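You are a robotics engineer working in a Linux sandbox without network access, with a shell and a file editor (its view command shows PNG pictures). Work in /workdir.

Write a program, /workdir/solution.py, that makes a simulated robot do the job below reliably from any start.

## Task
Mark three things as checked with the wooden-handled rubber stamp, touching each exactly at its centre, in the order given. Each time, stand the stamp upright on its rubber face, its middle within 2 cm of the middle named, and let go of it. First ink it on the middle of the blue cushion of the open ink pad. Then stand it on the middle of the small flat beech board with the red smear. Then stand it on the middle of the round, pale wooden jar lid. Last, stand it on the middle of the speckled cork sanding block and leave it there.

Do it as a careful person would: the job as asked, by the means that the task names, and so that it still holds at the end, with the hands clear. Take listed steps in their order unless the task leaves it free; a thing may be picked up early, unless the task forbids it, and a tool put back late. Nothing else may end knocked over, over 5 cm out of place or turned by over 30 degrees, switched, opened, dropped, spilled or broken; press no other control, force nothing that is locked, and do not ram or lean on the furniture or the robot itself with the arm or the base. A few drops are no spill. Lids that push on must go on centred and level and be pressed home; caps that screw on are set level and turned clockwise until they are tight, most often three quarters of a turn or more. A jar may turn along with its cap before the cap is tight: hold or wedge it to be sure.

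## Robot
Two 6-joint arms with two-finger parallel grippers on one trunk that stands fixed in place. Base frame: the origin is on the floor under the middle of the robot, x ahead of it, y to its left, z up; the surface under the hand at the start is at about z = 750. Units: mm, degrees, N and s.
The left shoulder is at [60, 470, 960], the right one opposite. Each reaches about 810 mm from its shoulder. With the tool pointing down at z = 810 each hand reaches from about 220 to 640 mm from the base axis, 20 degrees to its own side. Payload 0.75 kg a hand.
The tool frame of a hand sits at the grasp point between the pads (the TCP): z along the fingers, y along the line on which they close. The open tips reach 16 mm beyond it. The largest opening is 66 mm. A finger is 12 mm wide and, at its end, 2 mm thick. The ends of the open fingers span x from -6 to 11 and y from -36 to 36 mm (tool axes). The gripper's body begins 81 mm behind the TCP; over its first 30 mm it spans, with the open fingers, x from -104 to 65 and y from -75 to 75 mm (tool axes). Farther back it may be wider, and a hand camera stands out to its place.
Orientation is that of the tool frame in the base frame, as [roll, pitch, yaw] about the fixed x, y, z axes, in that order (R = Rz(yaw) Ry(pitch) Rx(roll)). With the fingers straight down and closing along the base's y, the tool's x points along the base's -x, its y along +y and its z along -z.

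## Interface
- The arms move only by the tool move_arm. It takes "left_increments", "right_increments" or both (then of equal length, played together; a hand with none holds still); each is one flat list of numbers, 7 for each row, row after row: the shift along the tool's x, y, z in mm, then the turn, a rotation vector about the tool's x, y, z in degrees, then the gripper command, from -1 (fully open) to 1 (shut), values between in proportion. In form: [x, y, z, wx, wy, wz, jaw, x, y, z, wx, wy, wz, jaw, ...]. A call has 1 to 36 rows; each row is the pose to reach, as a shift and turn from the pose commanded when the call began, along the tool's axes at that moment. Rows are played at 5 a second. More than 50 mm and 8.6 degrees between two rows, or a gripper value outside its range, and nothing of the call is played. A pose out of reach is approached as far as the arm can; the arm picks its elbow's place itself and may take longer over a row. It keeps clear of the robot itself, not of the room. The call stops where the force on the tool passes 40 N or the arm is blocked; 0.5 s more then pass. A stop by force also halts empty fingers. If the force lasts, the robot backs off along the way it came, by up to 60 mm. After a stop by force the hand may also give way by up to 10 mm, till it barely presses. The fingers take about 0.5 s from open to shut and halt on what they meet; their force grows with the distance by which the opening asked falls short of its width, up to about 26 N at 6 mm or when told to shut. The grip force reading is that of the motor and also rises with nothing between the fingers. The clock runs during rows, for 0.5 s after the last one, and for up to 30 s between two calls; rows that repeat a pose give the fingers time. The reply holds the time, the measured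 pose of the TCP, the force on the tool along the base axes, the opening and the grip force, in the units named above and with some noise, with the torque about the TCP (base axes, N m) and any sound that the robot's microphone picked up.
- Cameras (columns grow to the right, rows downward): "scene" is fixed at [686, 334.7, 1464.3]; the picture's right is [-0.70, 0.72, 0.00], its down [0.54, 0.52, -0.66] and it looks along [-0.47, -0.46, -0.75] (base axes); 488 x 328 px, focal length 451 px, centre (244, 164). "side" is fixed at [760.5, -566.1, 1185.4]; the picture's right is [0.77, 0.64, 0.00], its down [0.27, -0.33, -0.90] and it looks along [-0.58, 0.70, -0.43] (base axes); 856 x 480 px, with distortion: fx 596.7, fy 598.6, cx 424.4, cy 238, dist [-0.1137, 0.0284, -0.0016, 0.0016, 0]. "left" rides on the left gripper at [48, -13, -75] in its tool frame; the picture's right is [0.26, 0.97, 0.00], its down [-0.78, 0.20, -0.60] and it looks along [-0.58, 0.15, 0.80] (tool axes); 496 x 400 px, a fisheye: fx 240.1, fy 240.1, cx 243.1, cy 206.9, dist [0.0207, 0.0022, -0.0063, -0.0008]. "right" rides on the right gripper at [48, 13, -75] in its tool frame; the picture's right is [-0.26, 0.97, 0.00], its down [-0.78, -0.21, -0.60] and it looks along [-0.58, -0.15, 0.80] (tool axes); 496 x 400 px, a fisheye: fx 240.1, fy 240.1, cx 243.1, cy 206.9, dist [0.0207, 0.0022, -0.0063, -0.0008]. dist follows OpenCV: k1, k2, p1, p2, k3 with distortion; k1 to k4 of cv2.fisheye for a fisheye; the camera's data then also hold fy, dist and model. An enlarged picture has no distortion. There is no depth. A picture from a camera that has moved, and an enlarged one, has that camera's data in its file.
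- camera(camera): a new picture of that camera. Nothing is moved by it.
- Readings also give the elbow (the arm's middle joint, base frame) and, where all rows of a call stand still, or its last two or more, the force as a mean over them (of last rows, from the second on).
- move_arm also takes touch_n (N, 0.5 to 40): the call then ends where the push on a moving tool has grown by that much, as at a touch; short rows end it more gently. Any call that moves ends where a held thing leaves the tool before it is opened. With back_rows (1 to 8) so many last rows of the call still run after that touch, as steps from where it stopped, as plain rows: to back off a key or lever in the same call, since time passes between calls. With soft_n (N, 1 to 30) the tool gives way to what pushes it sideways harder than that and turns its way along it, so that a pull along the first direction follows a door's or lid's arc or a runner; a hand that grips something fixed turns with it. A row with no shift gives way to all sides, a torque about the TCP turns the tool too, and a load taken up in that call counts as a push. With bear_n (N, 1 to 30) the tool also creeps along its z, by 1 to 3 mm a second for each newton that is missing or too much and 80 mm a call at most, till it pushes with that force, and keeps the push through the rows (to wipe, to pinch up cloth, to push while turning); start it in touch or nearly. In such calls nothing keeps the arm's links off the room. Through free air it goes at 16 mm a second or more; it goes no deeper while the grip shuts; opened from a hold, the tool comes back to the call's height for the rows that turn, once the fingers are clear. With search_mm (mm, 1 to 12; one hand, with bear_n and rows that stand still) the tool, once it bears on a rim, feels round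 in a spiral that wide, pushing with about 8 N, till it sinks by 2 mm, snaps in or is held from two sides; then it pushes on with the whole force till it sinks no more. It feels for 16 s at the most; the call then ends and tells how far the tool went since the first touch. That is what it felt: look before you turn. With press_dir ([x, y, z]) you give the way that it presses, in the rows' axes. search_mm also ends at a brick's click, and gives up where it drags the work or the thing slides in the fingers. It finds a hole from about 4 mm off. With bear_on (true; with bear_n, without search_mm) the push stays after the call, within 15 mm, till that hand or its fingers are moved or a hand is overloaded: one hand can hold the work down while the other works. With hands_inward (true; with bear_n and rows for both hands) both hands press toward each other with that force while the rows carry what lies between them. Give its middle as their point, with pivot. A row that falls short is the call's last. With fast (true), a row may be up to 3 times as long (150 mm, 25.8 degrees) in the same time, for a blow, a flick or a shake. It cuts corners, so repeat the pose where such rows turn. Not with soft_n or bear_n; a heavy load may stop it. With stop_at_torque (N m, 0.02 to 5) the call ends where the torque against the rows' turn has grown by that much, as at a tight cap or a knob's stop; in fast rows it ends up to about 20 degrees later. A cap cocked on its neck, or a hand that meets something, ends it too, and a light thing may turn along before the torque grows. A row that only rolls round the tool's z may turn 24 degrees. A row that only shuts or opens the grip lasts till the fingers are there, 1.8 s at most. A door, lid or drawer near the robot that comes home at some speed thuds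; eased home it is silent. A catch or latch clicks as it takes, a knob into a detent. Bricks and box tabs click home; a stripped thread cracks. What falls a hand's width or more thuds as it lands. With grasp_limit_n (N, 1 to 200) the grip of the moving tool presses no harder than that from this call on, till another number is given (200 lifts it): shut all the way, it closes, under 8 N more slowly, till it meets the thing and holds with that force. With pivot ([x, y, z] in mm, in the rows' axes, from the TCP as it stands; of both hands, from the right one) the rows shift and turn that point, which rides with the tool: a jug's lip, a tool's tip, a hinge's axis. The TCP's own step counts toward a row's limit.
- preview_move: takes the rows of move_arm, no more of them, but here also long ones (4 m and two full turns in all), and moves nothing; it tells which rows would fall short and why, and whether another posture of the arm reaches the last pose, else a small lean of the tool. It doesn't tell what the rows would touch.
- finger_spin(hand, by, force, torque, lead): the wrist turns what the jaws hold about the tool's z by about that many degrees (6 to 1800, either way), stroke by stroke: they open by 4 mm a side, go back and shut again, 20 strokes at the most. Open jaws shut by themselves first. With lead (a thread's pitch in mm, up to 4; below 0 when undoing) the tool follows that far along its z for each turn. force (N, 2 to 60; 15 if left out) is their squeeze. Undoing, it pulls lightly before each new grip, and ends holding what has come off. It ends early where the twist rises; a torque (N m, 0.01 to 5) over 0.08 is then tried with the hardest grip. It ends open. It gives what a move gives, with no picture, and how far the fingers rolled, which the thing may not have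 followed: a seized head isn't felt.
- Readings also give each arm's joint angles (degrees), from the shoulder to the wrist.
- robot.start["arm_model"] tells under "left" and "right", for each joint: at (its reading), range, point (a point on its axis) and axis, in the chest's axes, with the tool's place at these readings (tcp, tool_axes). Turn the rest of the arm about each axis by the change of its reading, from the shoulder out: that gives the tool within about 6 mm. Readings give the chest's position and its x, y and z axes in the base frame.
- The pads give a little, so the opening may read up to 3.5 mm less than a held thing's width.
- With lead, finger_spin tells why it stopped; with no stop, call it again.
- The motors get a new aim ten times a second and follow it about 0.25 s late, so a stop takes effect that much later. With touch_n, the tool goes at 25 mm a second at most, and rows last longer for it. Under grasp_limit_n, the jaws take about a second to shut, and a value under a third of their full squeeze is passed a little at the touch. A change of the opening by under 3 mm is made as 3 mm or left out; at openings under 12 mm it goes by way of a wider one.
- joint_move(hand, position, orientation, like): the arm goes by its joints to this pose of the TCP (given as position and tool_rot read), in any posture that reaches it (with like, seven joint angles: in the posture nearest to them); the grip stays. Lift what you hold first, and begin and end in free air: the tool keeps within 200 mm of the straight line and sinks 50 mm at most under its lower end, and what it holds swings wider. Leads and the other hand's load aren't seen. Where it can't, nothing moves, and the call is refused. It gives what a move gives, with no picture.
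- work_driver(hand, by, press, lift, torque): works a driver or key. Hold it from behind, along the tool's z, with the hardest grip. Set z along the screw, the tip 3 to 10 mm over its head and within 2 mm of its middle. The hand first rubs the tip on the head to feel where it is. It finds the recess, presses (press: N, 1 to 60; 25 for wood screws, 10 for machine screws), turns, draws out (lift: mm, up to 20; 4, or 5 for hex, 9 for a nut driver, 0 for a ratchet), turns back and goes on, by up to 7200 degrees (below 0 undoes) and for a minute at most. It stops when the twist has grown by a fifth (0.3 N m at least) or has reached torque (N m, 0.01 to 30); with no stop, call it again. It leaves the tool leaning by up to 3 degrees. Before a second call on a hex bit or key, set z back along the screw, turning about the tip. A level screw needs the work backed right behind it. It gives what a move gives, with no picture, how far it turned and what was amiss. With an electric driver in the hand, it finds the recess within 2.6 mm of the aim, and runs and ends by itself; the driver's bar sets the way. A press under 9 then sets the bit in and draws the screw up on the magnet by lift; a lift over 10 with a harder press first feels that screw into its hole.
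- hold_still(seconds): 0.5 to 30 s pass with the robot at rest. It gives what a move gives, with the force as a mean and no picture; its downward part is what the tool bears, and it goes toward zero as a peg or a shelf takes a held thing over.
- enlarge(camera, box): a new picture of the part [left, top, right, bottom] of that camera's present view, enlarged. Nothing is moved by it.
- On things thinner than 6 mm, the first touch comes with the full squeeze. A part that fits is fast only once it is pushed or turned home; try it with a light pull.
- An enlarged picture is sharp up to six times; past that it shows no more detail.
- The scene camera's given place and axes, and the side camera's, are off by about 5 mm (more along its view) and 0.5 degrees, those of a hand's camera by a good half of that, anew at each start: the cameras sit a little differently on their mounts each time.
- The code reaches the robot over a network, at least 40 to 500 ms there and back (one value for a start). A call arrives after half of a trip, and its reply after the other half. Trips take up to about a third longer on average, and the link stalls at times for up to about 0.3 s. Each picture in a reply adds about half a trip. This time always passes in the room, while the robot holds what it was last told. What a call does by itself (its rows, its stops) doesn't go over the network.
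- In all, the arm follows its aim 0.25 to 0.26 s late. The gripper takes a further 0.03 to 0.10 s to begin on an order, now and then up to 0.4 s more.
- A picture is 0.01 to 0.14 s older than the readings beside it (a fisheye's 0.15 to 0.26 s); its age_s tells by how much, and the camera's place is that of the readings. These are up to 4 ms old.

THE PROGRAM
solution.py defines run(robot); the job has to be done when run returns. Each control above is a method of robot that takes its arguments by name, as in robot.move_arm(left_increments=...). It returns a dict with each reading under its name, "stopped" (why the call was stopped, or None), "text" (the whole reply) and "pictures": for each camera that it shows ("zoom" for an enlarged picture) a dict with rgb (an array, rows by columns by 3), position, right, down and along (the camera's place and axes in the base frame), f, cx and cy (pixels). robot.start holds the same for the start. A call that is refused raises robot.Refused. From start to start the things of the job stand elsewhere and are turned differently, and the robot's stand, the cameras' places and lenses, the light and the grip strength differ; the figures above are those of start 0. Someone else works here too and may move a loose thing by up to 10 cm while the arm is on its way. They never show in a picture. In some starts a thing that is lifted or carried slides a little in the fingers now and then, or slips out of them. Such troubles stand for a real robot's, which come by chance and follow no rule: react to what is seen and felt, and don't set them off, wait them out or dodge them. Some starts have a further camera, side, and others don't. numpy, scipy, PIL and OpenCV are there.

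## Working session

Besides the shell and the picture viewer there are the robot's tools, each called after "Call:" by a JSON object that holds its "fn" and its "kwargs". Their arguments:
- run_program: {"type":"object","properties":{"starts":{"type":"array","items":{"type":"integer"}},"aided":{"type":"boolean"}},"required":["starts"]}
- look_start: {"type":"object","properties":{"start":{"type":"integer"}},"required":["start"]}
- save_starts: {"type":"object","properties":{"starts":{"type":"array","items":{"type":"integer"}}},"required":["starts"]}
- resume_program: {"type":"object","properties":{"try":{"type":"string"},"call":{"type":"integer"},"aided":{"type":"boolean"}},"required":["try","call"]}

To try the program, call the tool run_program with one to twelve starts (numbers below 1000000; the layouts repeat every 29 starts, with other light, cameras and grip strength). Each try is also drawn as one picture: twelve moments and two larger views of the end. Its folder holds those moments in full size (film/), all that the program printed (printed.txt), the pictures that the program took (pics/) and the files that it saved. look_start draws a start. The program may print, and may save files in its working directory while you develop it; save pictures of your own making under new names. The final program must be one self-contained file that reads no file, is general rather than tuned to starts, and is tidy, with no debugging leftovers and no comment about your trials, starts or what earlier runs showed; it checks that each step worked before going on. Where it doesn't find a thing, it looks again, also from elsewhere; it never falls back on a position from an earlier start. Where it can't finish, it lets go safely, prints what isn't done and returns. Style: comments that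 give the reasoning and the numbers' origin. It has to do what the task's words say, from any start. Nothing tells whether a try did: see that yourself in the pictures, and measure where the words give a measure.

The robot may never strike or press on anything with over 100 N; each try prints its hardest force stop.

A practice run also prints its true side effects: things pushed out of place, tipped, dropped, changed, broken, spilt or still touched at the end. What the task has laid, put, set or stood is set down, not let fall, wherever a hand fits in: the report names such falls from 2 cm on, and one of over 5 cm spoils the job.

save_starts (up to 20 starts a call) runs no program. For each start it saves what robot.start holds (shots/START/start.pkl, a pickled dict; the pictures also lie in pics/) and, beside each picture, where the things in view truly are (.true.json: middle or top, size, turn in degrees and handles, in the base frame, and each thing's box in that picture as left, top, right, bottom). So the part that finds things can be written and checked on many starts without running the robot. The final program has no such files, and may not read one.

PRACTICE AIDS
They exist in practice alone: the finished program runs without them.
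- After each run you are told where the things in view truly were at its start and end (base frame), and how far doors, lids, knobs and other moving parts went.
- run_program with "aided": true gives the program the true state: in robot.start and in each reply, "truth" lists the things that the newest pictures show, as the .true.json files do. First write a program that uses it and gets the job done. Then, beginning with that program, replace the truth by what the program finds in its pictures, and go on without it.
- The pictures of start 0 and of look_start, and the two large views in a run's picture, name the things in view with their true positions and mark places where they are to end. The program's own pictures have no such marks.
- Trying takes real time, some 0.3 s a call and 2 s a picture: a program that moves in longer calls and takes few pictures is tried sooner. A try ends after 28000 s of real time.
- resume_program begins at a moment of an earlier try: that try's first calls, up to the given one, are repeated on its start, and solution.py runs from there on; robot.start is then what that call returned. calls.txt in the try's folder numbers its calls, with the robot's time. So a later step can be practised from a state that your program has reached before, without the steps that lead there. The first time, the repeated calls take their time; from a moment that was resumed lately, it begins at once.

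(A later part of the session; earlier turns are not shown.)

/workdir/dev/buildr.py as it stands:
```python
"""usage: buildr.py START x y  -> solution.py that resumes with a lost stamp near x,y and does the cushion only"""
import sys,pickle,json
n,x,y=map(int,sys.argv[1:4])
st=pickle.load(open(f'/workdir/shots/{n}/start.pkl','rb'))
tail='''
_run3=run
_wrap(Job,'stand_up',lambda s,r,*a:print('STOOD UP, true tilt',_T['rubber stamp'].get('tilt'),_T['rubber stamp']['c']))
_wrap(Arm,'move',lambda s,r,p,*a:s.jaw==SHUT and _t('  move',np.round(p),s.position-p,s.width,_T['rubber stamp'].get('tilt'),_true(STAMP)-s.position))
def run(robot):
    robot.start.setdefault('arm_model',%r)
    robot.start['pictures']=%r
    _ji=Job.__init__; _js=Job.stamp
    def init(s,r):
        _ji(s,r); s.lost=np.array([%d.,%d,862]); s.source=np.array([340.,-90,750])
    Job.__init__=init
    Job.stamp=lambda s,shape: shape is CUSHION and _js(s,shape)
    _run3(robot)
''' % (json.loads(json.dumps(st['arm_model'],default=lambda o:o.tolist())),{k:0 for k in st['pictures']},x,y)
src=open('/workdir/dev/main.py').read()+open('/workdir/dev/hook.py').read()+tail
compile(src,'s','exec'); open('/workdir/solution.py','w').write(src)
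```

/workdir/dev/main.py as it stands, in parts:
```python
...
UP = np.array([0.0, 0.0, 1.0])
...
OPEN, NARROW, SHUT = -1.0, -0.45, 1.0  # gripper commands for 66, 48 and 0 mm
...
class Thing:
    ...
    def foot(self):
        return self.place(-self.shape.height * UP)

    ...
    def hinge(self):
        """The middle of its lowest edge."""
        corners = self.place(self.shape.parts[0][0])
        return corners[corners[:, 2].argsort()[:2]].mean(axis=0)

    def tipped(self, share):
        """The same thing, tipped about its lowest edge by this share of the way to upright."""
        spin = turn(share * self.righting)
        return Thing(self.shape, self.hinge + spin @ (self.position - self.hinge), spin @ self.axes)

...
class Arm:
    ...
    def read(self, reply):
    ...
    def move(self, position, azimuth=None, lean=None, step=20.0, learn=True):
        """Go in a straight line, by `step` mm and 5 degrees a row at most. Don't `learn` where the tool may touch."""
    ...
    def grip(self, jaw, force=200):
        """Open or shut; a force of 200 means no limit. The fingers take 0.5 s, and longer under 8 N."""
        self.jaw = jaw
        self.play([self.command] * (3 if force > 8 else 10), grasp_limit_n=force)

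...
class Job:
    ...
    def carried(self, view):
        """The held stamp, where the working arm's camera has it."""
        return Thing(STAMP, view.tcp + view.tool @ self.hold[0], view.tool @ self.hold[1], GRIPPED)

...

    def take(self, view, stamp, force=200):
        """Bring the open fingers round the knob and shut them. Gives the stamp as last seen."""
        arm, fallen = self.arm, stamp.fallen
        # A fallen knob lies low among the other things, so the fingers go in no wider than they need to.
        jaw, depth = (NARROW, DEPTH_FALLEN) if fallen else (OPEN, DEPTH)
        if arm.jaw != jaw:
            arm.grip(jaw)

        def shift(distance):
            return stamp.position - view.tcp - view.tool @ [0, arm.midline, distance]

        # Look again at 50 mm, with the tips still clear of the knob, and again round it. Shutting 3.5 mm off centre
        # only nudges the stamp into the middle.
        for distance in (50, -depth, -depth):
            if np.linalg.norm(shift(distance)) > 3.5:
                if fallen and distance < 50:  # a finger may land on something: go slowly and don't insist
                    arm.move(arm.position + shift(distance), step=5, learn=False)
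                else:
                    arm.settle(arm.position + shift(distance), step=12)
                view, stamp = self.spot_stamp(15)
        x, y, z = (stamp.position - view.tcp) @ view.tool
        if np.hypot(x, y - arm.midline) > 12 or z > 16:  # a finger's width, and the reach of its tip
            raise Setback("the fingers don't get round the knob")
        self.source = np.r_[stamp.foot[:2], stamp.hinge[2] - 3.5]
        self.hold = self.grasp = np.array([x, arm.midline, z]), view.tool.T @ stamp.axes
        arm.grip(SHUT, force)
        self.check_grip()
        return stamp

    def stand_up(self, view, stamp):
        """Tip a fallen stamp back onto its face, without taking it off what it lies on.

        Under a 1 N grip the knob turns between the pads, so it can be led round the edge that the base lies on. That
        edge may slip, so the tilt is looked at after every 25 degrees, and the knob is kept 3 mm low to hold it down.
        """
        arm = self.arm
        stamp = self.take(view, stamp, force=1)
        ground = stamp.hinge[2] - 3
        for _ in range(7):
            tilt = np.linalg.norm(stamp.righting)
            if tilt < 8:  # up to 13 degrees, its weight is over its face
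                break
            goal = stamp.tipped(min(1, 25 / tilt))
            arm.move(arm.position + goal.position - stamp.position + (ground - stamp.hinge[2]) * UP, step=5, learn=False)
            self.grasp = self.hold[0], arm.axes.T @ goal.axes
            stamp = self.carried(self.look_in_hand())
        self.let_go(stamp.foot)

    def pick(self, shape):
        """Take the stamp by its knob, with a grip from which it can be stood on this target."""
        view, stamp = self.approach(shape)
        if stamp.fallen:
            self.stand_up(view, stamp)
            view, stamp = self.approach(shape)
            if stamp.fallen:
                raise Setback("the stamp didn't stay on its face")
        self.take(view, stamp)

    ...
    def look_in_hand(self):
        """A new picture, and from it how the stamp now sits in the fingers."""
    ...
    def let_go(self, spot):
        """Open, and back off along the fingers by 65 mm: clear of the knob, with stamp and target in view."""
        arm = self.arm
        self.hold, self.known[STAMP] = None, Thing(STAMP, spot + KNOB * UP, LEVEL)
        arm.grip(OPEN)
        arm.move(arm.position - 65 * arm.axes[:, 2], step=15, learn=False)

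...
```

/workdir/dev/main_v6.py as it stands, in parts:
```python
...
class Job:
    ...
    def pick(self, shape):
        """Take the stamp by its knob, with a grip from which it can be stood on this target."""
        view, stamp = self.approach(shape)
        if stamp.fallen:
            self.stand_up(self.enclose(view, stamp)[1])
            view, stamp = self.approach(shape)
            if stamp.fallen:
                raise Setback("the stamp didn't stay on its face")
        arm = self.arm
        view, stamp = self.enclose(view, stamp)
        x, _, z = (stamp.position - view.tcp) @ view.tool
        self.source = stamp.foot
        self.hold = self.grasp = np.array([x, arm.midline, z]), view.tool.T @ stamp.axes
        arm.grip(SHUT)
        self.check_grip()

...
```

```bash
cd /workdir && cut -c1-220 runs/024_start0/trace.txt | grep -v "NOT FOUND" | sed -n 1,140p
```

```text
47s VIEW 0 sight/find/scan ('left', array([391.7, 143.5, 958.3]), -44, 0, 65.5)
47s VIEW 1 find/scan/spot_standing/close_up ('left', array([391.7, 143.5, 958.3]), -44, 0, 65.5)
47s     locate blue cushion [397.   74.8 764. ] tilt 0 yaw 87 score 0.98 seen 0.90 spread 0.6 cam [-2.9  0.2  2. ] err [ 7.  -9.2 -0. ]
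47s VIEW 2 find/scan/spot_standing/close_up ('left', array([391.7, 143.5, 958.3]), -44, 0, 65.5)
47s VIEW 3 find/scan/spot_standing/close_up ('left', array([391.7, 143.5, 958.3]), -44, 0, 65.5)
47s VIEW 4 find/scan/spot_standing/close_up ('left', array([391.7, 143.5, 958.3]), -44, 0, 65.5)
47s VIEW 5 find/scan/spot_dropped/close_up ('left', array([391.7, 143.5, 958.3]), -44, 0, 65.5)
47s VIEW 6 find/scan/spot_dropped/close_up ('left', array([391.7, 143.5, 958.3]), -44, 0, 65.5)
47s VIEW 7 find/scan/spot_dropped/close_up ('left', array([391.7, 143.5, 958.3]), -44, 0, 65.5)
56s VIEW 8 sight/find/scan ('right', array([ 388. , -133.2,  974.1]), 46, 0, 66.1)
56s VIEW 9 find/scan/spot_standing/close_up ('right', array([ 388. , -133.2,  974.1]), 46, 0, 66.1)
56s     locate stamp [ 344.4 -104.   811. ] tilt 0 yaw 74 score 0.50 seen 1.00 spread 1.1 cam [-0.1  0.1  0.8] err [ 3.4 -7.  45. ]
56s VIEW 10 find/scan/spot_standing/close_up ('right', array([ 388. , -133.2,  974.1]), 46, 0, 66.1)
56s VIEW 11 find/scan/spot_standing/close_up ('right', array([ 388. , -133.2,  974.1]), 46, 0, 66.1)
56s VIEW 12 find/scan/spot_dropped/close_up ('right', array([ 388. , -133.2,  974.1]), 46, 0, 66.1)
56s     tumbled stamp [342.1 -96.3 773.3] tilt 106 yaw -119 score 0.76 seen 1.00 spread 0.7 cam [ 0.4  0.2 -0.2] err [1.1 0.7 7.3]
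61s   settle [ 330. -109.  872.] [ 0.9 -2.2 -4.4]
61s VIEW 13 pick/approach/spot_stamp ('right', array([ 330.8, -110.8,  867.4]), 45, 10, 66.1)
61s     tumbled stamp [339.1 -95.1 767.3] tilt 110 yaw 34 score 0.89 seen 1.00 spread 0.9 cam [-0.5 -0.4 -0.4] err [-1.9  1.9  1.3]
65s   grip -0.45 48.1 true tilt 108
70s   settle [ 332. -100.  815.] [-1.7  0.2 -0.9]
70s VIEW 14 stand_up/take/spot_stamp ('right', array([ 330.3, -100. ,  814. ]), 45, 10, 48.1)
70s     locate stamp [338.3 -93.1 766.2] tilt 112 yaw 39 score 0.83 seen 1.00 spread 0.9 cam [-0.1 -0.  -0.2] err [-2.7  3.9  0.2]
73s VIEW 15 stand_up/take/spot_stamp ('right', array([338.7, -90.8, 770.6]), 45, 10, 48.1)
73s     locate stamp [338.5 -92.7 765.8] tilt 111 yaw 39 score 0.83 seen 0.98 spread 1.1 cam [ 0.  -0.  -0.1] err [-2.5  4.3 -0.2]
77s   grip 1.0 30.4 true tilt 108
79s   move [347. -84. 794.] [ -1.9  -1.8 -10.4] 30.4 92 [ 0.6 -7.2 -4. ]
79s VIEW 16 stand_up/look_in_hand ('right', array([345.4, -85.8, 784. ]), 45, 10, 30.4)
79s     inhand stamp [341.7 -89.4 778.9] tilt 93 yaw 77 score 0.84 seen 0.84 spread 0.7 cam [ 0.3  1.5 -1.3] err [-4.3  3.6 -1.1]
79s   hold [5.7 0.  3.1] [57.   2.5 -5.5] grasp [2.3 0.  4.3] [ 55.9   1.9 -12.3] true [ 5.2 -5.5  3.3] 92
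81s   move [358. -74. 809.] [-1.3  0.7 -5.7] 30.4 69 [ 1.4 -6.4 -4.4]
81s VIEW 17 stand_up/look_in_hand ('right', array([356.6, -73.6, 803.4]), 45, 10, 30.4)
81s     inhand stamp [352.5 -77.8 801.1] tilt 72 yaw -131 score 0.83 seen 0.94 spread 0.7 cam [-0.1 -0.2 -0.4] err [-5.5  2.2  2.1]
81s   hold [ 6.1 -0.   0.9] [ 50.5   3.7 -26.9] grasp [5.7 0.  3.1] [ 49.    2.3 -29.6] true [ 4.2 -5.5  3.8] 69
84s   move [375. -58. 819.] [-1.8  1.6 -0.9] 30.2 42 [ 2.  -5.8 -4.3]
84s VIEW 18 stand_up/look_in_hand ('right', array([373. , -56.2, 818.3]), 45, 10, 30.2)
84s     inhand stamp [369.3 -59.5 818.4] tilt 44 yaw -137 score 0.83 seen 0.97 spread 0.5 cam [-1.3  0.1  0.5] err [-5.7  1.5  4.4]
84s   hold [ 5.   0.3 -0.4] [ 32.1   3.3 -47.3] grasp [ 6.1 -0.   0.9] [ 33.7   2.9 -46.2] true [ 2.7 -4.8  3.9] 42
86s   move [394. -38. 820.] [-2.2  1.1 -2.1] 28.4 19 [ 6.8 -1.1 -1.4]
86s VIEW 19 stand_up/look_in_hand ('right', array([392.2, -36.9, 818.4]), 45, 10, 28.4)
86s     inhand stamp [390.1 -38.4 825. ] tilt 23 yaw -140 score 0.83 seen 0.96 spread 0.6 cam [-0.5  0.3 -0.5] err [-8.9 -0.4  8. ]
86s   hold [ 1.4  0.4 -7.5] [ 13.2   2.4 -55.7] grasp [ 5.   0.3 -0.4] [  9.6   1.8 -56.5] true [-3.7 -5.6  2. ] 19
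89s STOP time_s: 89.0
left_position: [335.5, 380.4, 1004.3]
left_tool_rot: [-179.3, 0.4, -179.8]
left_contact_force: [0.1, 2.4, -2.0]
left_torque: [-0.13, -0.18, -0.02]
left_grip_width: 65.5
left_grasp_force: 0.0
left_joint angles: [17.7, -12.3, 0.0, 114.3, 0.6, 77.5, 17.7]
left_elbow: [54.1, 472.0, 1266.0]
right_position: [411.2, -19.5, 804.6]
right_tool_rot: [-180.0, 9.9, -134.5]
right_contact_force: [0.2, 0.6, 0.4]
right_torque: [0.12, 0.08, -0.01]
right_grip_width: 27.0
right_grasp_force: 2.9
right_joint angles: [52.5, 47.4, 0.0, 65.7, -1.4, 57.1, 7.6]
right_elbow: [219.1, -263.0, 1118.9]
right joi
89s >> Setback at the blue cushion: the right arm's move ended early (stopped in row 7 (right hand): the held thing left the tool; the commanded pose is now the measured one).
90s   move [411. -20. 833.] [ -2.5  -3.2 -12.8] 27.0 1 [ 5.3 -2.3  6.8]
92s   move [411. -20. 833.] [-0.3  1.3  2.2] 26.7 4 [ 3.1 -3.8  6.8]
92s   settle [411. -20. 833.] [-0.3  1.3  2.2]
93s   move [365. -70. 833.] [2.  1.1 1.8] 26.7 5 [ 3.7 -3.5  7.2]
93s   settle [365. -70. 833.] [2.  1.1 1.8]
95s   move [367. -68. 812.] [-0.5 -0.2  3.5] 26.7 5 [ 3.2 -3.3  6.7]
104s   touch False gap 31.0 [366.8 -68.8 791.7]
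109s   touch True gap 9.0 [368.4 -66.7 785. ]
111s   grip -1.0 65.8 true tilt 0
113s >> Setback at the blue cushion: couldn't bring the stamp to the blue cushion with this grip.
122s   settle [372. -13. 907.] [ 1.  -1.5 -1.5]
122s VIEW 20 pick/approach/spot_stamp ('left', array([372.6, -14. , 905.2]), -79, 25, 65.5)
122s     tumbled stamp [384.6 -90.1 807.5] tilt 3 yaw -139 score 0.85 seen 1.00 spread 0.7 cam [-0.1 -0.   0. ] err [-0.4 -4.1 -3.5]
129s   settle [352. -43. 889.] [ 0.2 -1.2  1. ]
129s VIEW 21 pick/approach/spot_stamp ('left', array([351.8, -44.4, 890.4]), -55, 35, 65.5)
129s     locate stamp [383.1 -96.2 808.5] tilt 2 yaw -137 score 0.86 seen 1.00 spread 0.7 cam [ 0.1  0.  -0.3] err [ -1.9 -10.2  -2.5]
135s   settle [367. -73. 850.] [ 0.5 -1.5  0.9]
135s VIEW 22 pick/take/spot_stamp ('left', array([367.2, -74.1, 850.6]), -55, 35, 65.5)
135s     locate stamp [379.6 -93.7 810.2] tilt 1 yaw -138 score 0.90 seen 1.00 spread 0.7 cam [ 0.1  0.1 -0.7] err [-5.4 -7.7 -0.8]
140s   settle [381. -96. 808.] [-1.5 -0.4 -0.7]
140s VIEW 23 pick/take/spot_stamp ('left', array([379.4, -96. , 806.9]), -55, 35, 65.5)
140s     locate stamp [377.4 -91.3 810.3] tilt 2 yaw -138 score 0.88 seen 1.00 spread 0.6 cam [ 0.1  0.  -0.7] err [-7.6 -5.3 -0.7]
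142s   grip 1.0 26.4 true tilt 0
144s   move [379. -96. 842.] [-1.   0.7 -2.8] 26.4 0 [3.6 8.4 4.3]
144s   settle [379. -96. 842.] [-1.   0.7 -2.8]
146s   move [401.  75. 842.] [-0.6 -1.5  4.5] 26.1 1 [1.9 9.2 3. ]
146s   settle [401.  75. 842.] [-0.6 -1.5  4.5]
146s VIEW 24 aim/look_in_hand ('left', array([400.1,  73.8, 846. ]), -10, 35, 26.1)
146s     inhand stamp [395.5  73.2 849.8] tilt 2 yaw -93 score 0.85 seen 1.00 spread 0.5 cam [-0.7 -0.2 -0.4] err [-6.5 -9.8  0.8]
146s   hold [ 1.2 -1.5 -5.9] [-32.1   0.3 -47.4] grasp [ 1.7  0.  -6.3] [-31.8   1.  -47.7] true [-2.   9.3 -2.4] 1
146s     locate blue cushion [388.1  72.2 763.9] tilt 0 yaw -95 score 0.83 seen 0.35 spread 1.0 cam [-0.1  0.3  3.8] err [ -1.9 -11.8  -0.1]
148s   move [392.  74. 831.] [ 0.1 -2.3  4.4] 26.1 1 [1.6 8.9 3.7]
149s   move [392.  74. 831.] [-0.1 -0.7  0.4] 26.1 1 [1.8 9.3 3.7]
149s   settle [392.  74. 831.] [-0.1 -0.7  0.4]
149s VIEW 25 aim/look_in_hand ('left', array([392.2,  73.7, 831.3]), -10, 35, 26.1)
149s     inhand stamp [387.8  73.  839.9] tilt 2 yaw -93 score 0.88 seen 1.00 spread 0.6 cam [-0.5 -0.5  4.5] err [ -6.2 -10.    4.9]
149s   hold [ 1.1 -1.5 -5.8] [-32.4   0.6 -47.3] grasp [ 1.7  0.  -6.3] [-31.8   1.  -47.7] true [-2.3  9.5 -2.9] 1
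149s     locate blue cushion [388.1  72.7 763.9] tilt 0 yaw -95 score 0.90 seen 0.59 spread 0.6 cam [0.5 0.2 4.3] err [ -1.9 -11.3  -0.1]
150s   move [392.  74. 824.] [-0.1 -0.1 -1.1] 26.1 1 [1.9 9.4 3.7]
154s   touch True gap 14.9 [393.5  71.9 821.4]
156s   grip -1.0 66.1 true tilt 0
158s VIEW 26 check/near_views ('left', array([358.8,  79.2, 877.9]), -10, 35, 66.1)
158s     locate stamp [396.8  72.2 824.9] tilt 0 yaw 86 score 0.83 seen 1.00 spread 0.8 cam [ 1.4 -0.   2.4] err [ 0.8 -9.8 -0.1]
158s     locate blue cushion [387.9  75.  763.9] tilt 0 yaw -95 score 1.00 seen 0.76 spread 0.5 cam [2.2 0.6 1.2] err [-2.1 -9.  -0.1]
158s     joint stamp [393.8  73.9 824.9] tilt 0 yaw 86 score 0.87 seen 1.00 spread 0.8 cam [2.5 0.5 0.8] err [-2.2 -8.1 -0.1]
158s     joint blue cushion [387.8  75.5 763.9] tilt 0 yaw -96 score 1.00 seen 0.76 spread 0.5 cam [2.5 0.5 0.8] err [-2.2 -8.5 -0.1]
158s     foot-target [ 5.9 -1.6  0. ] up [ 0.   0.  57.3]
158s >> The stamp stands on the blue cushion, 6 mm from its middle.
162s >> Not done: standing the stamp on the beech board, the jar lid, the cork block.
```

```bash
cd /workdir && python3 - <<'EOF'
s=open('dev/main.py').read()
s=s.replace("self.source = np.r_[stamp.foot[:2], stamp.hinge[2] - 3.5]","self.source = stamp.foot")
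old=s[s.index('        ground = stamp.hinge[2] - 3\n'):s.index('    def pick(self, shape):')]
new='''        ground = stamp.hinge[2] - 3
        try:
            for _ in range(7):
                tilt = np.linalg.norm(stamp.righting)
                if tilt < 15:  # 10 degrees inside the tilt from which it settles by itself
                    break
                goal = stamp.tipped(min(25, tilt - 5) / tilt)
                shift = goal.position - stamp.position + (ground - stamp.hinge[2]) * UP
                arm.move(arm.position + shift, step=5, learn=False)
                self.grasp = self.hold[0], arm.axes.T @ goal.axes
                stamp = self.carried(self.look_in_hand())
        finally:
            self.let_go(stamp.foot)

'''
s=s.replace(old,new)
open('dev/main.py','w').write(s)
EOF
python3 dev/buildr.py 7 400 80
```

```text
(no output)
```

Call:
{"fn": "resume_program", "kwargs": {"try": "019_start7", "call": 52, "aided": true}}

```text
start 7: the program ran to its end; ended at 443 s after 318 calls; force stops 0; side effects: stamp tipped; picture: runs/025_start7/film.png
truly, at the start (base frame, mm): rubber stamp middle [332.0, -15.0, 789.0], turned -90.0 degrees; ink pad top [321.0, 152.0, 764.0], turned 86.0 degrees; beech base board middle [425.0, 25.0, 756.0], turned -103.0 degrees; lid middle [430.0, -110.0, 763.0], turned -90.0 degrees; sanding block middle [280.0, -153.0, 765.0], turned 145.0 degrees; ink pad middle [285.0, 155.0, 758.0], turned 86.0 degrees; large brass pulley middle [460.0, 190.0, 756.0], turned -82.0 degrees; long steel bolt middle [432.0, 260.0, 753.0], turned 50.0 degrees; sponge middle [320.0, -350.0, 766.0]; spray bottle trigger middle [690.0, -233.0, 975.0], turned to -0.0 degrees (shut 0.0, open 20.0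); large brass pulley middle [505.0, 130.0, 756.0], turned -104.0 degrees; windmill sails middle [629.0, 180.0, 959.0], turned to -0.0 degrees (shut 0.0, open 360.0); kitchen scale tare button middle [574.0, -125.0, 769.0], slid to -0.0 (shut 0.0, open 2.0); oil dish middle [540.0, -400.0, 773.0], turned -90.0 degrees; green five-hole strip middle [555.0, 80.0, 750.0], turned -102.0 degrees; spray bottle middle [690.0, -270.0, 885.0], turned -90.0 degrees
truly, at the end (base frame, mm): rubber stamp middle [413.0, 111.0, 766.0], turned -136.0 degrees; ink pad top [320.0, 152.0, 764.0], turned 85.0 degrees; beech base board middle [413.0, 25.0, 756.0], turned -113.0 degrees; lid middle [430.0, -110.0, 763.0], turned -90.0 degrees; sanding block middle [280.0, -153.0, 765.0], turned 145.0 degrees; sponge middle [320.0, -350.0, 766.0]; wooden sorting tray middle [350.0, 430.0, 763.0], turned -90.0 degrees; cleaning cloth middle [353.0, -504.0, 751.0], its own corners [[254.0, -410.0, 751.0], [258.0, -598.0, 751.0], [446.0, -595.0, 751.0], [442.0, -408.0, 751.0]], 100% lying open; long steel bolt middle [432.0, 260.0, 753.0], turned 50.0 degrees; oil dish middle [540.0, -400.0, 773.0], turned -90.0 degrees; pick-up magnet middle [500.0, 490.0, 764.0], turned -90.0 degrees; large brass pulley middle [460.0, 190.0, 756.0], turned -82.0 degrees; ink pad middle [284.0, 155.0, 758.0], turned 85.0 degrees; glass storage jar middle [581.0, -536.0, 807.0], turned 50.0 degrees; windmill sails middle [629.0, 180.0, 959.0], turned to -0.0 degrees (shut 0.0, open 360.0); hoist lead screw middle [678.0, 450.0, 880.0], turned to -0.0 degrees (shut 0.0, open 360.0)
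truly, parts that move: spray bottle trigger turns from 0 (shut) to 20 (open) degrees: -0 at the start, -0 to -0 on the way, -0 at the end; windmill sails turns from 0 (shut) to 360 (open) degrees: -0 at the start, -0 to -0 on the way, -0 at the end; kitchen scale tare button slides from 0 (shut) to 2 (open) mm: -0 at the start, -0 to -0 on the way, -0 at the end; winding key turns from 0 (shut) to 360 (open) degrees: 0 at the start, 0 to 0 on the way, 0 at the end; brake lever turns from 0 (shut) to 30 (open) degrees: -0 at the start, -0 to -0 on the way, -0 at the end; hoist lead screw turns from 0 (shut) to 360 (open) degrees: -0 at the start, -0 to -0 on the way, -0 at the end; hoist drive shaft turns from 0 (shut) to 360 (open) degrees: -0 at the start, -0 to -0 on the way, -0 at the end; hoist crank turns from 0 (shut) to 1800 (open) degrees: -0 at the start, -0 to -0 on the way, -0 at the end
Setback at the blue cushion: the stamp isn't in the fingers.
TRUTH MOVED beech base board [425.  25. 756.] [426.  20. 756.]
TRUTH MOVED beech base board [425.  21. 756.] [415.  25. 756.]
Setback at the blue cushion: couldn't bring the stamp to the blue cushion with this grip.
Setback at the blue cushion: the stamp isn't in the fingers.
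Setback at the blue cushion: the stamp isn't where it was.
Setback at the blue cushion: the stamp isn't where it was.
Setback at the blue cushion: the fingers don't get round the knob.
Setback at the blue cushion: the stamp isn't in the fingers.
Setback at the blue cushion: the stamp isn't where it was.
Not done: standing the stamp on the blue cushion, the beech board, the jar lid, the cork block.
seen/true lag [0.5 3.  1.9 1.1 1.1 1. ]
```

```bash
cd /workdir && grep -v "NOT FOUND\|close_up" runs/025_start7/trace.txt | cut -c1-200 | sed -n 1,150p
```

```text
65s VIEW 0 sight/find/scan ('left', array([390.2, 147. , 956.9]), -44, 0, 65.8)
65s     locate blue cushion [314.6 138.9 764. ] tilt 0 yaw 86 score 1.00 seen 1.00 spread 0.5 cam [ 1.3  0.6 -0.3] err [ -5.4 -13.1   0. ]
76s VIEW 8 sight/find/scan ('right', array([ 390. , -135.5,  974.5]), 46, 0, 66.0)
76s     locate stamp [ 264.2 -126.4  811. ] tilt 0 yaw 145 score 0.52 seen 1.00 spread 1.3 cam [-0.2 -0.7 -0.1] err [-174.8 -220.4   45. ]
76s     locate stamp [ 302.9 -153.5  811. ] tilt 0 yaw 144 score 0.54 seen 1.00 spread 1.0 cam [ 0.6  0.1 -0.3] err [-136.1 -247.5   45. ]
84s VIEW 14 sight/find/scan ('left', array([358.8,  32.7, 964.2]), -56, 10, 65.8)
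84s     locate stamp [ 266.4 -142.2  811. ] tilt 0 yaw 145 score 0.53 seen 0.80 spread 1.3 cam [-0.1  0.6  0.1] err [-172.6 -236.2   45. ]
84s     locate stamp [ 267.  -141.4  811. ] tilt 0 yaw 145 score 0.54 seen 0.80 spread 1.3 cam [0.  0.5 0.1] err [-172.  -235.4   45. ]
92s VIEW 21 sight/find/scan None
92s VIEW 27 sight/find/scan None
92s     tumbled stamp [443.7  94.8 763.2] tilt 88 yaw 82 score 0.82 seen 1.00 spread 1.1 cam [0.1 0.  0.9] err [ 4.7  0.8 -2.8]
103s   settle [435.  96. 863.] [-3.  4. -0.]
103s VIEW 31 pick/approach/spot_stamp ('left', array([432.1, 100.4, 862.8]), -10, 5, 65.8)
103s     locate stamp [436.3  85.4 764.3] tilt 89 yaw 81 score 0.50 seen 1.00 spread 0.5 cam [ 0.1 -0.  -0.3] err [-2.7 -8.6 -1.7]
106s   grip -0.45 47.8 true tilt 89
111s   settle [432.  85. 814.] [ 0.3  0.9 -2.7]
111s VIEW 32 stand_up/take/spot_stamp ('left', array([432.1,  86.2, 811.7]), -10, 5, 47.8)
111s     locate stamp [435.9  88.8 765.2] tilt 87 yaw 82 score 0.52 seen 1.00 spread 0.4 cam [-0.   0.1 -0.5] err [-3.1 -5.2 -0.8]
114s VIEW 33 stand_up/take/spot_stamp ('left', array([437.5,  85. , 779.7]), -10, 5, 47.3)
114s     locate stamp [436.2  90.4 765.1] tilt 88 yaw 82 score 0.69 seen 0.94 spread 0.5 cam [ 0.  -0.  -0.5] err [-2.8 -3.6 -0.9]
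115s VIEW 34 stand_up/take/spot_stamp ('left', array([437.8,  84.9, 779.6]), -10, 5, 47.3)
115s     locate stamp [436.2  90.6 765.2] tilt 88 yaw 82 score 0.68 seen 0.94 spread 0.5 cam [ 0.  -0.  -0.5] err [-2.8 -3.4 -0.8]
123s   grip 1.0 42.2 true tilt 89
123s >> Setback at the blue cushion: the stamp isn't in the fingers.
124s >> TRUTH MOVED beech base board [425.  25. 756.] [426.  20. 756.]
124s   grip -1.0 65.8 true tilt 89
129s VIEW 35 note_loss/scan ('left', array([412.3, 110.9, 968.6]), -46, 10, 66.0)
129s     locate beech board [425.   14.3 762. ] tilt 0 yaw 79 score 0.92 seen 0.85 spread 0.6 cam [ 2.3 -0.4 -1.5] err [-0.  -6.7  0. ]
129s     locate cork block [ 277.6 -181.2  780. ] tilt 0 yaw 145 score 1.00 seen 0.71 spread 1.0 cam [ 0.8 -0.1 -0.7] err [ -2.4 -28.2   0. ]
129s     locate stamp [ 300.8 -142.2  841. ] tilt 0 yaw 178 score 0.46 seen 0.76 spread 1.6 cam [-0.5  0.4 -0.3] err [-138.2 -236.2   75. ]
129s     locate stamp [ 301.6 -140.1  841. ] tilt 0 yaw 178 score 0.46 seen 0.74 spread 1.7 cam [-0.3  0.1 -0.4] err [-137.4 -234.1   75. ]
129s     tumbled stamp [425.6  85.3 801.6] tilt 17 yaw 171 score 0.74 seen 1.00 spread 0.6 cam [-0.3 -0.2  1. ] err [-13.4  -8.7  35.6]
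137s   settle [417.  85. 901.] [-0.6 -1.1 -0.8]
137s VIEW 43 pick/approach/spot_stamp ('left', array([416.3,  84.4, 900.4]), -1, 5, 66.0)
137s     locate stamp [418.9  80.1 798.4] tilt 4 yaw 170 score 0.72 seen 1.00 spread 0.6 cam [-0.4  0.1  0.3] err [-20.1 -13.9  32.4]
137s     locate blue cushion [310.7 140.8 764. ] tilt 0 yaw 86 score 1.00 seen 0.48 spread 0.9 cam [1.1 1.2 1.7] err [ -9.3 -11.2  -0. ]
140s   settle [415.  81. 848.] [-0.5  1.2 -1. ]
140s VIEW 44 pick/take/spot_stamp ('left', array([414.2,  81.9, 846.9]), -1, 5, 66.0)
140s     locate stamp [418.   83.8 792.1] tilt 9 yaw 175 score 0.55 seen 1.00 spread 0.7 cam [-0.2  0.1  1.9] err [-21.  -10.2  26.1]
143s   settle [418.  84. 786.] [-1.2 -0.   0. ]
143s VIEW 45 pick/take/spot_stamp ('left', array([417.2,  83.8, 786.3]), -1, 5, 66.0)
143s     locate stamp [418.1  85.9 784.7] tilt 7 yaw 85 score 0.58 seen 1.00 spread 0.7 cam [-0.1 -0.4  3.7] err [-20.9  -8.1  18.7]
147s   settle [418.  86. 777.] [ 0.2 -2.   2.9]
147s VIEW 46 pick/take/spot_stamp ('left', array([418.7,  83.9, 779.9]), -1, 5, 66.0)
147s     locate stamp [429.2  89.3 776.7] tilt 16 yaw 82 score 0.58 seen 1.00 spread 0.6 cam [ 0.  -0.6  5.7] err [-9.8 -4.7 10.7]
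149s >> TRUTH MOVED beech base board [425.  21. 756.] [415.  25. 756.]
149s   grip 1.0 20.5 true tilt 95
151s   move [419.  88. 846.] [-0.7  3.1 -2.8] 19.7 95 [ 24.5   4.  -13.9]
152s   move [419.  88. 846.] [ 1.4 -1.1  0.7] 19.7 94 [ 24.4   3.2 -14.4]
152s   settle [419.  88. 846.] [ 1.4 -1.1  0.7]
154s   move [322. 142. 846.] [-0.3  1.9 -0.1] 19.7 94 [ 25.5   5.2 -13.6]
154s   settle [322. 142. 846.] [-0.3  1.9 -0.1]
154s VIEW 47 aim/look_in_hand ('left', array([321.5, 143.8, 845.6]), 3, 5, 19.7)
154s     inhand stamp [333.8 143.6 844.4] tilt 15 yaw 84 score 0.61 seen 0.81 spread 0.6 cam [ 0.1 -0.6  5.6] err [-13.2  -5.4  12.4]
154s   hold [-11.5  -0.7   7.9] [ -0.9  14.1 -55.5] grasp [-9.4  0.   9.9] [-21.2   2.5 -53.2] true [-24.4   4.1  15.8] 94
154s     follow blue cushion [314.3 142.3 764. ] tilt 0 yaw 87 score 0.72 seen 0.65 spread 0.7 cam [-0.3  0.1  3.9] err [-5.7 -9.7  0. ]
156s   move [261. 222. 844.] [ 0.9 -1.6  1.9] 19.7 94 [ 25.5   5.  -13.1]
156s   settle [261. 222. 844.] [ 0.9 -1.6  1.9]
156s VIEW 48 deliver/seek ('left', array([261.5, 220. , 846.1]), 3, 5, 19.7)
156s     locate blue cushion [320.7 139.3 764. ] tilt 0 yaw 89 score 1.00 seen 0.38 spread 0.9 cam [0.3 0.3 5.7] err [  0.7 -12.7   0. ]
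158s   move [302. 153. 844.] [-1.7  3.4 -6.1] 19.7 94 [ 25.4   7.1 -13.1]
158s   settle [302. 153. 844.] [-1.7  3.4 -6.1]
158s VIEW 49 aim/look_in_hand ('left', array([300.6, 155.9, 838.1]), 8, 5, 19.7)
158s     inhand stamp [313.1 157.3 836.8] tilt 10 yaw 89 score 0.57 seen 0.85 spread 0.6 cam [-1.7  1.   5.9] err [-12.9  -5.7  11.8]
158s   hold [-12.2  -0.3   7.8] [ -2.3   9.5 -56.5] grasp [-9.4  0.   9.9] [-21.2   2.5 -53.2] true [-25.    3.2  15.2] 94
158s     follow blue cushion [315.2 143.9 764. ] tilt 0 yaw 88 score 0.43 seen 0.62 spread 1.1 cam [0.3 0.5 4.1] err [-4.8 -8.1  0. ]
159s   move [301. 156. 845.] [-1.4  2.  -2.9] 19.7 94 [ 25.8   7.1 -13.5]
159s   settle [301. 156. 845.] [-1.4  2.  -2.9]
161s   move [245. 210. 845.] [ 0.4 -2.3  2.2] 19.7 93 [ 26.    6.7 -13.3]
161s   settle [245. 210. 845.] [ 0.4 -2.3  2.2]
161s VIEW 50 deliver/seek ('left', array([245. , 207.3, 847.3]), 8, 5, 19.7)
161s     locate blue cushion [319.5 141.8 764. ] tilt 0 yaw 89 score 0.94 seen 0.34 spread 1.0 cam [0.3 0.3 5.7] err [ -0.5 -10.2   0. ]
163s   move [303. 150. 845.] [-1.5 -1.6  0.8] 19.7 94 [ 25.9   7.7 -12.9]
163s   settle [303. 150. 845.] [-1.5 -1.6  0.8]
163s VIEW 51 aim/look_in_hand ('left', array([301.1, 148.3, 845.9]), 8, 5, 19.7)
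163s     inhand stamp [313.7 149.9 844.7] tilt 11 yaw 89 score 0.52 seen 0.84 spread 0.6 cam [-1.3  0.8  5.7] err [-13.3  -6.1  11.7]
163s   hold [-12.2  -0.1   7.8] [ -2.6  10.  -56.4] grasp [-9.4  0.   9.9] [-21.2   2.5 -53.2] true [-25.5   3.9  15.2] 94
163s     follow blue cushion [314.8 143.6 764. ] tilt 0 yaw 87 score 0.38 seen 0.66 spread 1.3 cam [0.1 0.6 3.8] err [-5.2 -8.4  0. ]
165s   move [243. 212. 845.] [0.2 2.2 1. ] 19.7 94 [ 26.5   6.7 -13. ]
165s   settle [243. 212. 845.] [0.2 2.2 1. ]
165s VIEW 52 deliver/seek ('left', array([243.5, 214.3, 846. ]), 8, 5, 19.7)
165s     locate blue cushion [320.6 141.2 764. ] tilt 0 yaw 89 score 0.96 seen 0.34 spread 1.1 cam [0.1 0.2 5.7] err [  0.6 -10.8   0. ]
167s   move [304. 150. 845.] [ 0.   0.4 -0.4] 19.7 93 [ 26.    7.1 -12.6]
167s   settle [304. 150. 845.] [ 0.   0.4 -0.4]
167s VIEW 53 aim/look_in_hand ('left', array([304. , 149.9, 844.6]), 8, 5, 19.7)
167s     inhand stamp [316.5 151.5 843.4] tilt 12 yaw 90 score 0.59 seen 0.82 spread 0.6 cam [-0.9  0.8  5.6] err [-13.5  -5.5  11.4]
167s   hold [-12.1  -0.1   7.7] [ -2.6  10.4 -56.3] grasp [-9.4  0.   9.9] [-21.2   2.5 -53.2] true [-25.5   3.3  14.9] 93
167s     follow blue cushion [315.  143.3 764. ] tilt 0 yaw 87 score 0.45 seen 0.66 spread 1.2 cam [0.2 0.6 3.5] err [-5.  -8.7  0. ]
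170s   move [244. 212. 845.] [ 0.4  0.3 -0.8] 19.7 94 [ 26.3   6.8 -13. ]
170s   settle [244. 212. 845.] [ 0.4  0.3 -0.8]
170s VIEW 54 deliver/seek ('left', array([244.7, 212.2, 844. ]), 8, 5, 19.7)
170s     locate blue cushion [319.5 143.4 764. ] tilt 0 yaw 89 score 0.96 seen 0.35 spread 1.1 cam [0.6 0.4 5.5] err [-0.5 -8.6  0. ]
173s   move [411. 105. 845.] [ 0.6  0.9 -1.4] 19.7 97 [ 16.8 -10.3 -15.4]
173s   settle [411. 105. 845.] [ 0.6  0.9 -1.4]
176s   move [411. 106. 787.] [-1.9 -1.1 -0.3] 19.7 97 [ 16.7 -11.2 -14.6]
180s   touch True gap 64.5 [411.1 103.6 778.8]
182s   grip -1.0 66.0 true tilt 89
184s >> Setback at the blue cushion: couldn't bring the stamp to the blue cushion with this grip.
188s   settle [413.  87. 879.] [-0.2 -2.4  2.3]
188s VIEW 55 pick/approach/spot_stamp ('left', array([412.5,  84.2, 881.4]), 8, 0, 66.0)
188s     tumbled stamp [419.4  82.5 774.4] tilt 87 yaw 42 score 0.76 seen 1.00 spread 0.6 cam [-0.2  0.4  5.2] err [ -7.6 -10.5   8.4]
188s     locate blue cushion [314.9 143.1 764. ] tilt 0 yaw 87 score 1.00 seen 0.76 spread 0.6 cam [ 1.6 -0.7  5.7] err [-5.1 -8.9  0. ]
193s   settle [414.  89. 874.] [ 0.8 -0.4  0.5]
193s VIEW 56 pick/approach/spot_stamp ('left', array([414.6,  88.8, 874.5]), -50, 5, 66.0)
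193s     locate stamp [424.   82.9 772.1] tilt 88 yaw 43 score 0.54 seen 1.00 spread 0.5 cam [ 0.1 -0.3  5.8] err [ -3.  -10.1   6.1]
195s   grip -0.45 48.0 true tilt 89
197s   settle [421.  86. 816.] [-0.2  1.2  0.2]
197s VIEW 57 stand_up/take/spot_stamp ('left', array([421.3,  87. , 815.8]), -50, 5, 48.0)
197s     locate stamp [423.9  86.4 772.4] tilt 88 yaw 43 score 0.64 seen 1.00 spread 0.4 cam [ 0.1 -0.1  5.7] err [-3.1 -6.6  6.4]
200s VIEW 58 stand_up/take/spot_stamp ('left', array([424.3,  85. , 779.5]), -50, 5, 48.0)
200s     locate stamp [424.4  88.4 772.5] tilt 88 yaw 43 score 0.89 seen 0.99 spread 0.5 cam [ 0.  -0.   5.7] err [-2.6 -4.6  6.5]
202s VIEW 59 stand_up/take/spot_stamp ('left', array([425.1,  84.4, 779.7]), -50, 5, 48.1)
202s     locate stamp [424.4  88.8 772.6] tilt 89 yaw 43 score 0.88 seen 1.00 spread 0.4 cam [-0.  -0.   5.7] err [-2.6 -4.2  6.6]
210s   grip 1.0 40.6 true tilt 89
210s >> Setback at the blue cushion: the stamp isn't in the fingers.
211s   grip -1.0 65.4 true tilt 89
214s VIEW 60 note_loss/scan ('left', array([409.5,  98.7, 967.4]), -47, 5, 65.6)
214s     locate blue cushion [312.  134.5 764. ] tilt 0 yaw 86 score 1.00 seen 0.72 spread 0.6 cam [-0.1  0.5  5.8] err [ -8.  -17.5  -0. ]
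214s     locate beech board [414.4  17.  762.1] tilt 0 yaw 67 score 0.91 seen 0.84 spread 0.6 cam [ 2.8 -0.7  2.7] err [ 0.4 -6.   0.1]
214s     locate cork block [ 275.7 -181.1  780. ] tilt 0 yaw 145 score 1.00 seen 0.58 spread 1.0 cam [ 1.  -0.4  5.4] err [ -4.3 -28.1   0. ]
214s     locate stamp [ 284.9 -120.   841. ] tilt 0 yaw 144 score 0.51 seen 0.82 spread 1.4 cam [ 0.2 -0.3  5.6] err [-143.1 -213.    75. ]
214s     locate stamp [411.4  90.4 823. ] tilt 0 yaw 136 score 0.57 seen 1.00 spread 0.8 cam [ 1.3 -0.6  7. ] err [-16.6  -2.6  57. ]
214s     locate stamp [415.1  87.3 811. ] tilt 0 yaw 137 score 0.58 seen 1.00 spread 0.7 cam [ 0.7 -1.   5.6] err [-12.9  -5.7  45. ]
222s VIEW 70 sight/find/scan ('left', array([388.2, 150.1, 970.8]), -44, 0, 65.6)
231s VIEW 77 sight/find/scan ('right', array([ 390. , -127. ,  971.3]), 46, 0, 66.0)
231s     locate stamp [ 305.8 -181.5  841. ] tilt 0 yaw -126 score 0.70 seen 1.00 spread 0.9 cam [-0.8  0.9  0.9] err [-122.2 -274.5   75. ]
240s VIEW 84 sight/find/scan ('left', array([358.5,  32. , 965.6]), -56, 10, 65.6)
240s     locate stamp [ 266.7 -134.   841. ] tilt 0 yaw 144 score 0.47 seen 0.67 spread 1.3 cam [0.2 0.3 5.7] err [-161.3 -227.    75. ]
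248s VIEW 90 sight/find/scan None
248s VIEW 96 sight/find/scan None
259s VIEW 100 sight/find/scan ('right', array([353.3, -31.8, 960.2]), 57, 15, 66.0)
259s     tumbled stamp [426.1  87.7 765.6] tilt 110 yaw 133 score 0.83 seen 1.00 spread 0.8 cam [ 0.2 -0.1 -0. ] err [-1.9 -5.3 -0.4]
268s   settle [419.  92. 865.] [-4.2  4.2  0.2]
268s VIEW 104 pick/approach/spot_stamp ('left', array([414.3,  96.2, 865.5]), -30, 5, 65.6)
271s VIEW 105 approach/spot_stamp/scan ('left', array([410.9, 100.4, 911.3]), -30, 5, 65.6)
271s     locate stamp [408.8  88.9 811. ] tilt 0 yaw 132 score 0.46 seen 1.00 spread 0.9 cam [0.4 0.5 6.4] err [-19.2  -4.1  45. ]
271s     locate stamp [403.8  91.6 823. ] tilt 0 yaw 139 score 0.46 seen 1.00 spread 1.0 cam [0.6 1.7 7.1] err [-24.2  -1.4  57. ]
271s >> Setback at the blue cushion: the stamp isn't where it was.
277s VIEW 112 sight/find/scan ('left', array([394.6, 148.3, 976. ]), -44, 0, 65.6)
277s     locate stamp [415.8  91.6 811. ] tilt 0 yaw 144 score 0.47 seen 1.00 spread 1.2 cam [ 1.3 -0.6  6.6] err [-12.2  -1.4  45. ]
287s VIEW 119 sight/find/scan ('right', array([ 388.9, -131.5,  970.2]), 46, 0, 66.0)
287s     locate stamp [ 304.9 -182.3  841. ] tilt 0 yaw 54 score 0.47 seen 1.00 spread 0.8 cam [-1.   1.1  1. ] err [-123.1 -275.3   75. ]
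287s     locate stamp [ 306.5 -182.1  841. ] tilt 0 yaw -126 score 0.70 seen 1.00 spread 1.0 cam [-1.   0.7  0.8] err [-121.5 -275.1   75. ]
296s VIEW 125 sight/find/scan ('left', array([359.7,  34.2, 966.3]), -56, 10, 65.6)
306s VIEW 132 sight/find/scan None
306s VIEW 138 sight/find/scan None
318s VIEW 143 sight/find/scan ('right', array([352.5, -26. , 961.3]), 57, 15, 66.0)
318s     locate stamp [398.5 -84.9 811. ] tilt 0 yaw 59 score 0.45 seen 1.00 spread 1.3 cam [0.9 0.4 0.3] err [ -29.5 -177.9   45. ]
318s     tumbled stamp [425.8  87.5 765.8] tilt 110 yaw 134 score 0.82 seen 1.00 spread 0.8 cam [ 0.3 -0.2 -0.1] err [-2.2 -5.5 -0.2]
327s   settle [418.  92. 865.] [-2.   1.1  0.3]
```

```bash
cd /workdir && python3 - <<'EOF'
s=open('dev/main.py').read()
s=s.replace("def take(self, view, stamp, force=200):","def take(self, view, stamp):")
s=s.replace("        arm.grip(SHUT, force)\n","        arm.grip(SHUT)\n")
s=s.replace("""        stamp = self.take(view, stamp, force=1)
        ground = stamp.hinge[2] - 3
        try:
""","""        stamp = self.take(view, stamp)
        ground = stamp.hinge[2] - 3
        try:
            arm.grip(SHUT, force=1)
""")
open('dev/main.py','w').write(s)
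EOF
python3 dev/buildr.py 7 400 80
```

```text
(no output)
```

Call:
{"fn": "resume_program", "kwargs": {"try": "019_start7", "call": 52, "aided": true}}

```text
start 7: the program ran to its end; ended at 374 s after 271 calls; force stops 0; side effects: stamp tipped; ink pad tipped; stamp on the floor; ink pad on the floor; ink pad was pushed out of place; stamp was dropped, not set down; picture: runs/026_start7/film.png
truly, at the start (base frame, mm): rubber stamp middle [332.0, -15.0, 789.0], turned -90.0 degrees; ink pad top [321.0, 152.0, 764.0], turned 86.0 degrees; beech base board middle [425.0, 25.0, 756.0], turned -103.0 degrees; lid middle [430.0, -110.0, 763.0], turned -90.0 degrees; sanding block middle [280.0, -153.0, 765.0], turned 145.0 degrees; ink pad middle [285.0, 155.0, 758.0], turned 86.0 degrees; large brass pulley middle [460.0, 190.0, 756.0], turned -82.0 degrees; long steel bolt middle [432.0, 260.0, 753.0], turned 50.0 degrees; sponge middle [320.0, -350.0, 766.0]; spray bottle trigger middle [690.0, -233.0, 975.0], turned to -0.0 degrees (shut 0.0, open 20.0); large brass pulley middle [505.0, 130.0, 756.0], turned -104.0 degrees; windmill sails middle [629.0, 180.0, 959.0], turned to -0.0 degrees (shut 0.0, open 360.0); kitchen scale tare button middle [574.0, -125.0, 769.0], slid to -0.0 (shut 0.0, open 2.0); oil dish middle [540.0, -400.0, 773.0], turned -90.0 degrees; green five-hole strip middle [555.0, 80.0, 750.0], turned -102.0 degrees; spray bottle middle [690.0, -270.0, 885.0], turned -90.0 degrees
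truly, at the end (base frame, mm): beech base board middle [424.0, 19.0, 756.0], turned -103.0 degrees; lid middle [430.0, -110.0, 763.0], turned -90.0 degrees; sanding block middle [280.0, -153.0, 765.0], turned 145.0 degrees; sponge middle [320.0, -350.0, 766.0]; wooden sorting tray middle [350.0, 430.0, 763.0], turned -90.0 degrees; long steel bolt middle [288.0, 455.0, 757.0], turned -70.0 degrees; cleaning cloth middle [353.0, -504.0, 751.0], its own corners [[254.0, -410.0, 751.0], [258.0, -598.0, 751.0], [446.0, -595.0, 751.0], [442.0, -408.0, 751.0]], 100% lying open; green five-hole strip middle [374.0, 519.0, 754.0], turned -82.0 degrees; long steel bolt middle [432.0, 260.0, 753.0], turned 50.0 degrees; red five-hole strip middle [402.0, 520.0, 754.0], turned -96.0 degrees; square brass nut middle [285.0, 536.0, 755.0], turned -40.0 degrees; square brass nut middle [292.0, 545.0, 755.0], turned -80.0 degrees; pick-up magnet middle [500.0, 490.0, 764.0], turned -90.0 degrees; oil dish middle [540.0, -400.0, 773.0], turned -90.0 degrees; large brass pulley middle [460.0, 190.0, 756.0], turned -82.0 degrees; square brass nut middle [350.0, 598.0, 751.0], turned -65.0 degrees
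truly, parts that move: spray bottle trigger turns from 0 (shut) to 20 (open) degrees: -0 at the start, -0 to -0 on the way, -0 at the end; windmill sails turns from 0 (shut) to 360 (open) degrees: -0 at the start, -0 to -0 on the way, -0 at the end; kitchen scale tare button slides from 0 (shut) to 2 (open) mm: -0 at the start, -0 to -0 on the way, -0 at the end; winding key turns from 0 (shut) to 360 (open) degrees: 0 at the start, 0 to 0 on the way, 0 at the end; brake lever turns from 0 (shut) to 30 (open) degrees: -0 at the start, -0 to -0 on the way, -0 at the end; hoist lead screw turns from 0 (shut) to 360 (open) degrees: -0 at the start, -0 to -0 on the way, -0 at the end; hoist drive shaft turns from 0 (shut) to 360 (open) degrees: -0 at the start, -0 to -0 on the way, -0 at the end
TRUTH MOVED beech base board [425.  25. 756.] [424.  19. 756.]
TRUTH MOVED ink pad [320. 152. 764.] [308. 155. 764.]
TRUTH MOVED ink pad [308. 155. 764.] [288. 161. 764.]
TRUTH MOVED ink pad [288. 161. 764.] [268. 168. 764.]
TRUTH MOVED ink pad [268. 168. 764.] [252. 175. 764.]
TRUTH MOVED ink pad [252. 175. 764.] [236. 184. 764.]
TRUTH MOVED ink pad [236. 184. 764.] [104. 202.  46.]
STOOD UP, true tilt 89 [301. 111. 766.]
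Setback at the blue cushion: the stamp isn't where it was.
STOOD UP, true tilt 89 [328.  76.  16.]
Setback at the blue cushion: the stamp isn't where it was.
Can't find the stamp.
Not done: standing the stamp on the blue cushion, the beech board, the jar lid, the cork block.
seen/true lag [1.6 3.8 3.6 1.  1.5 1.7]
```

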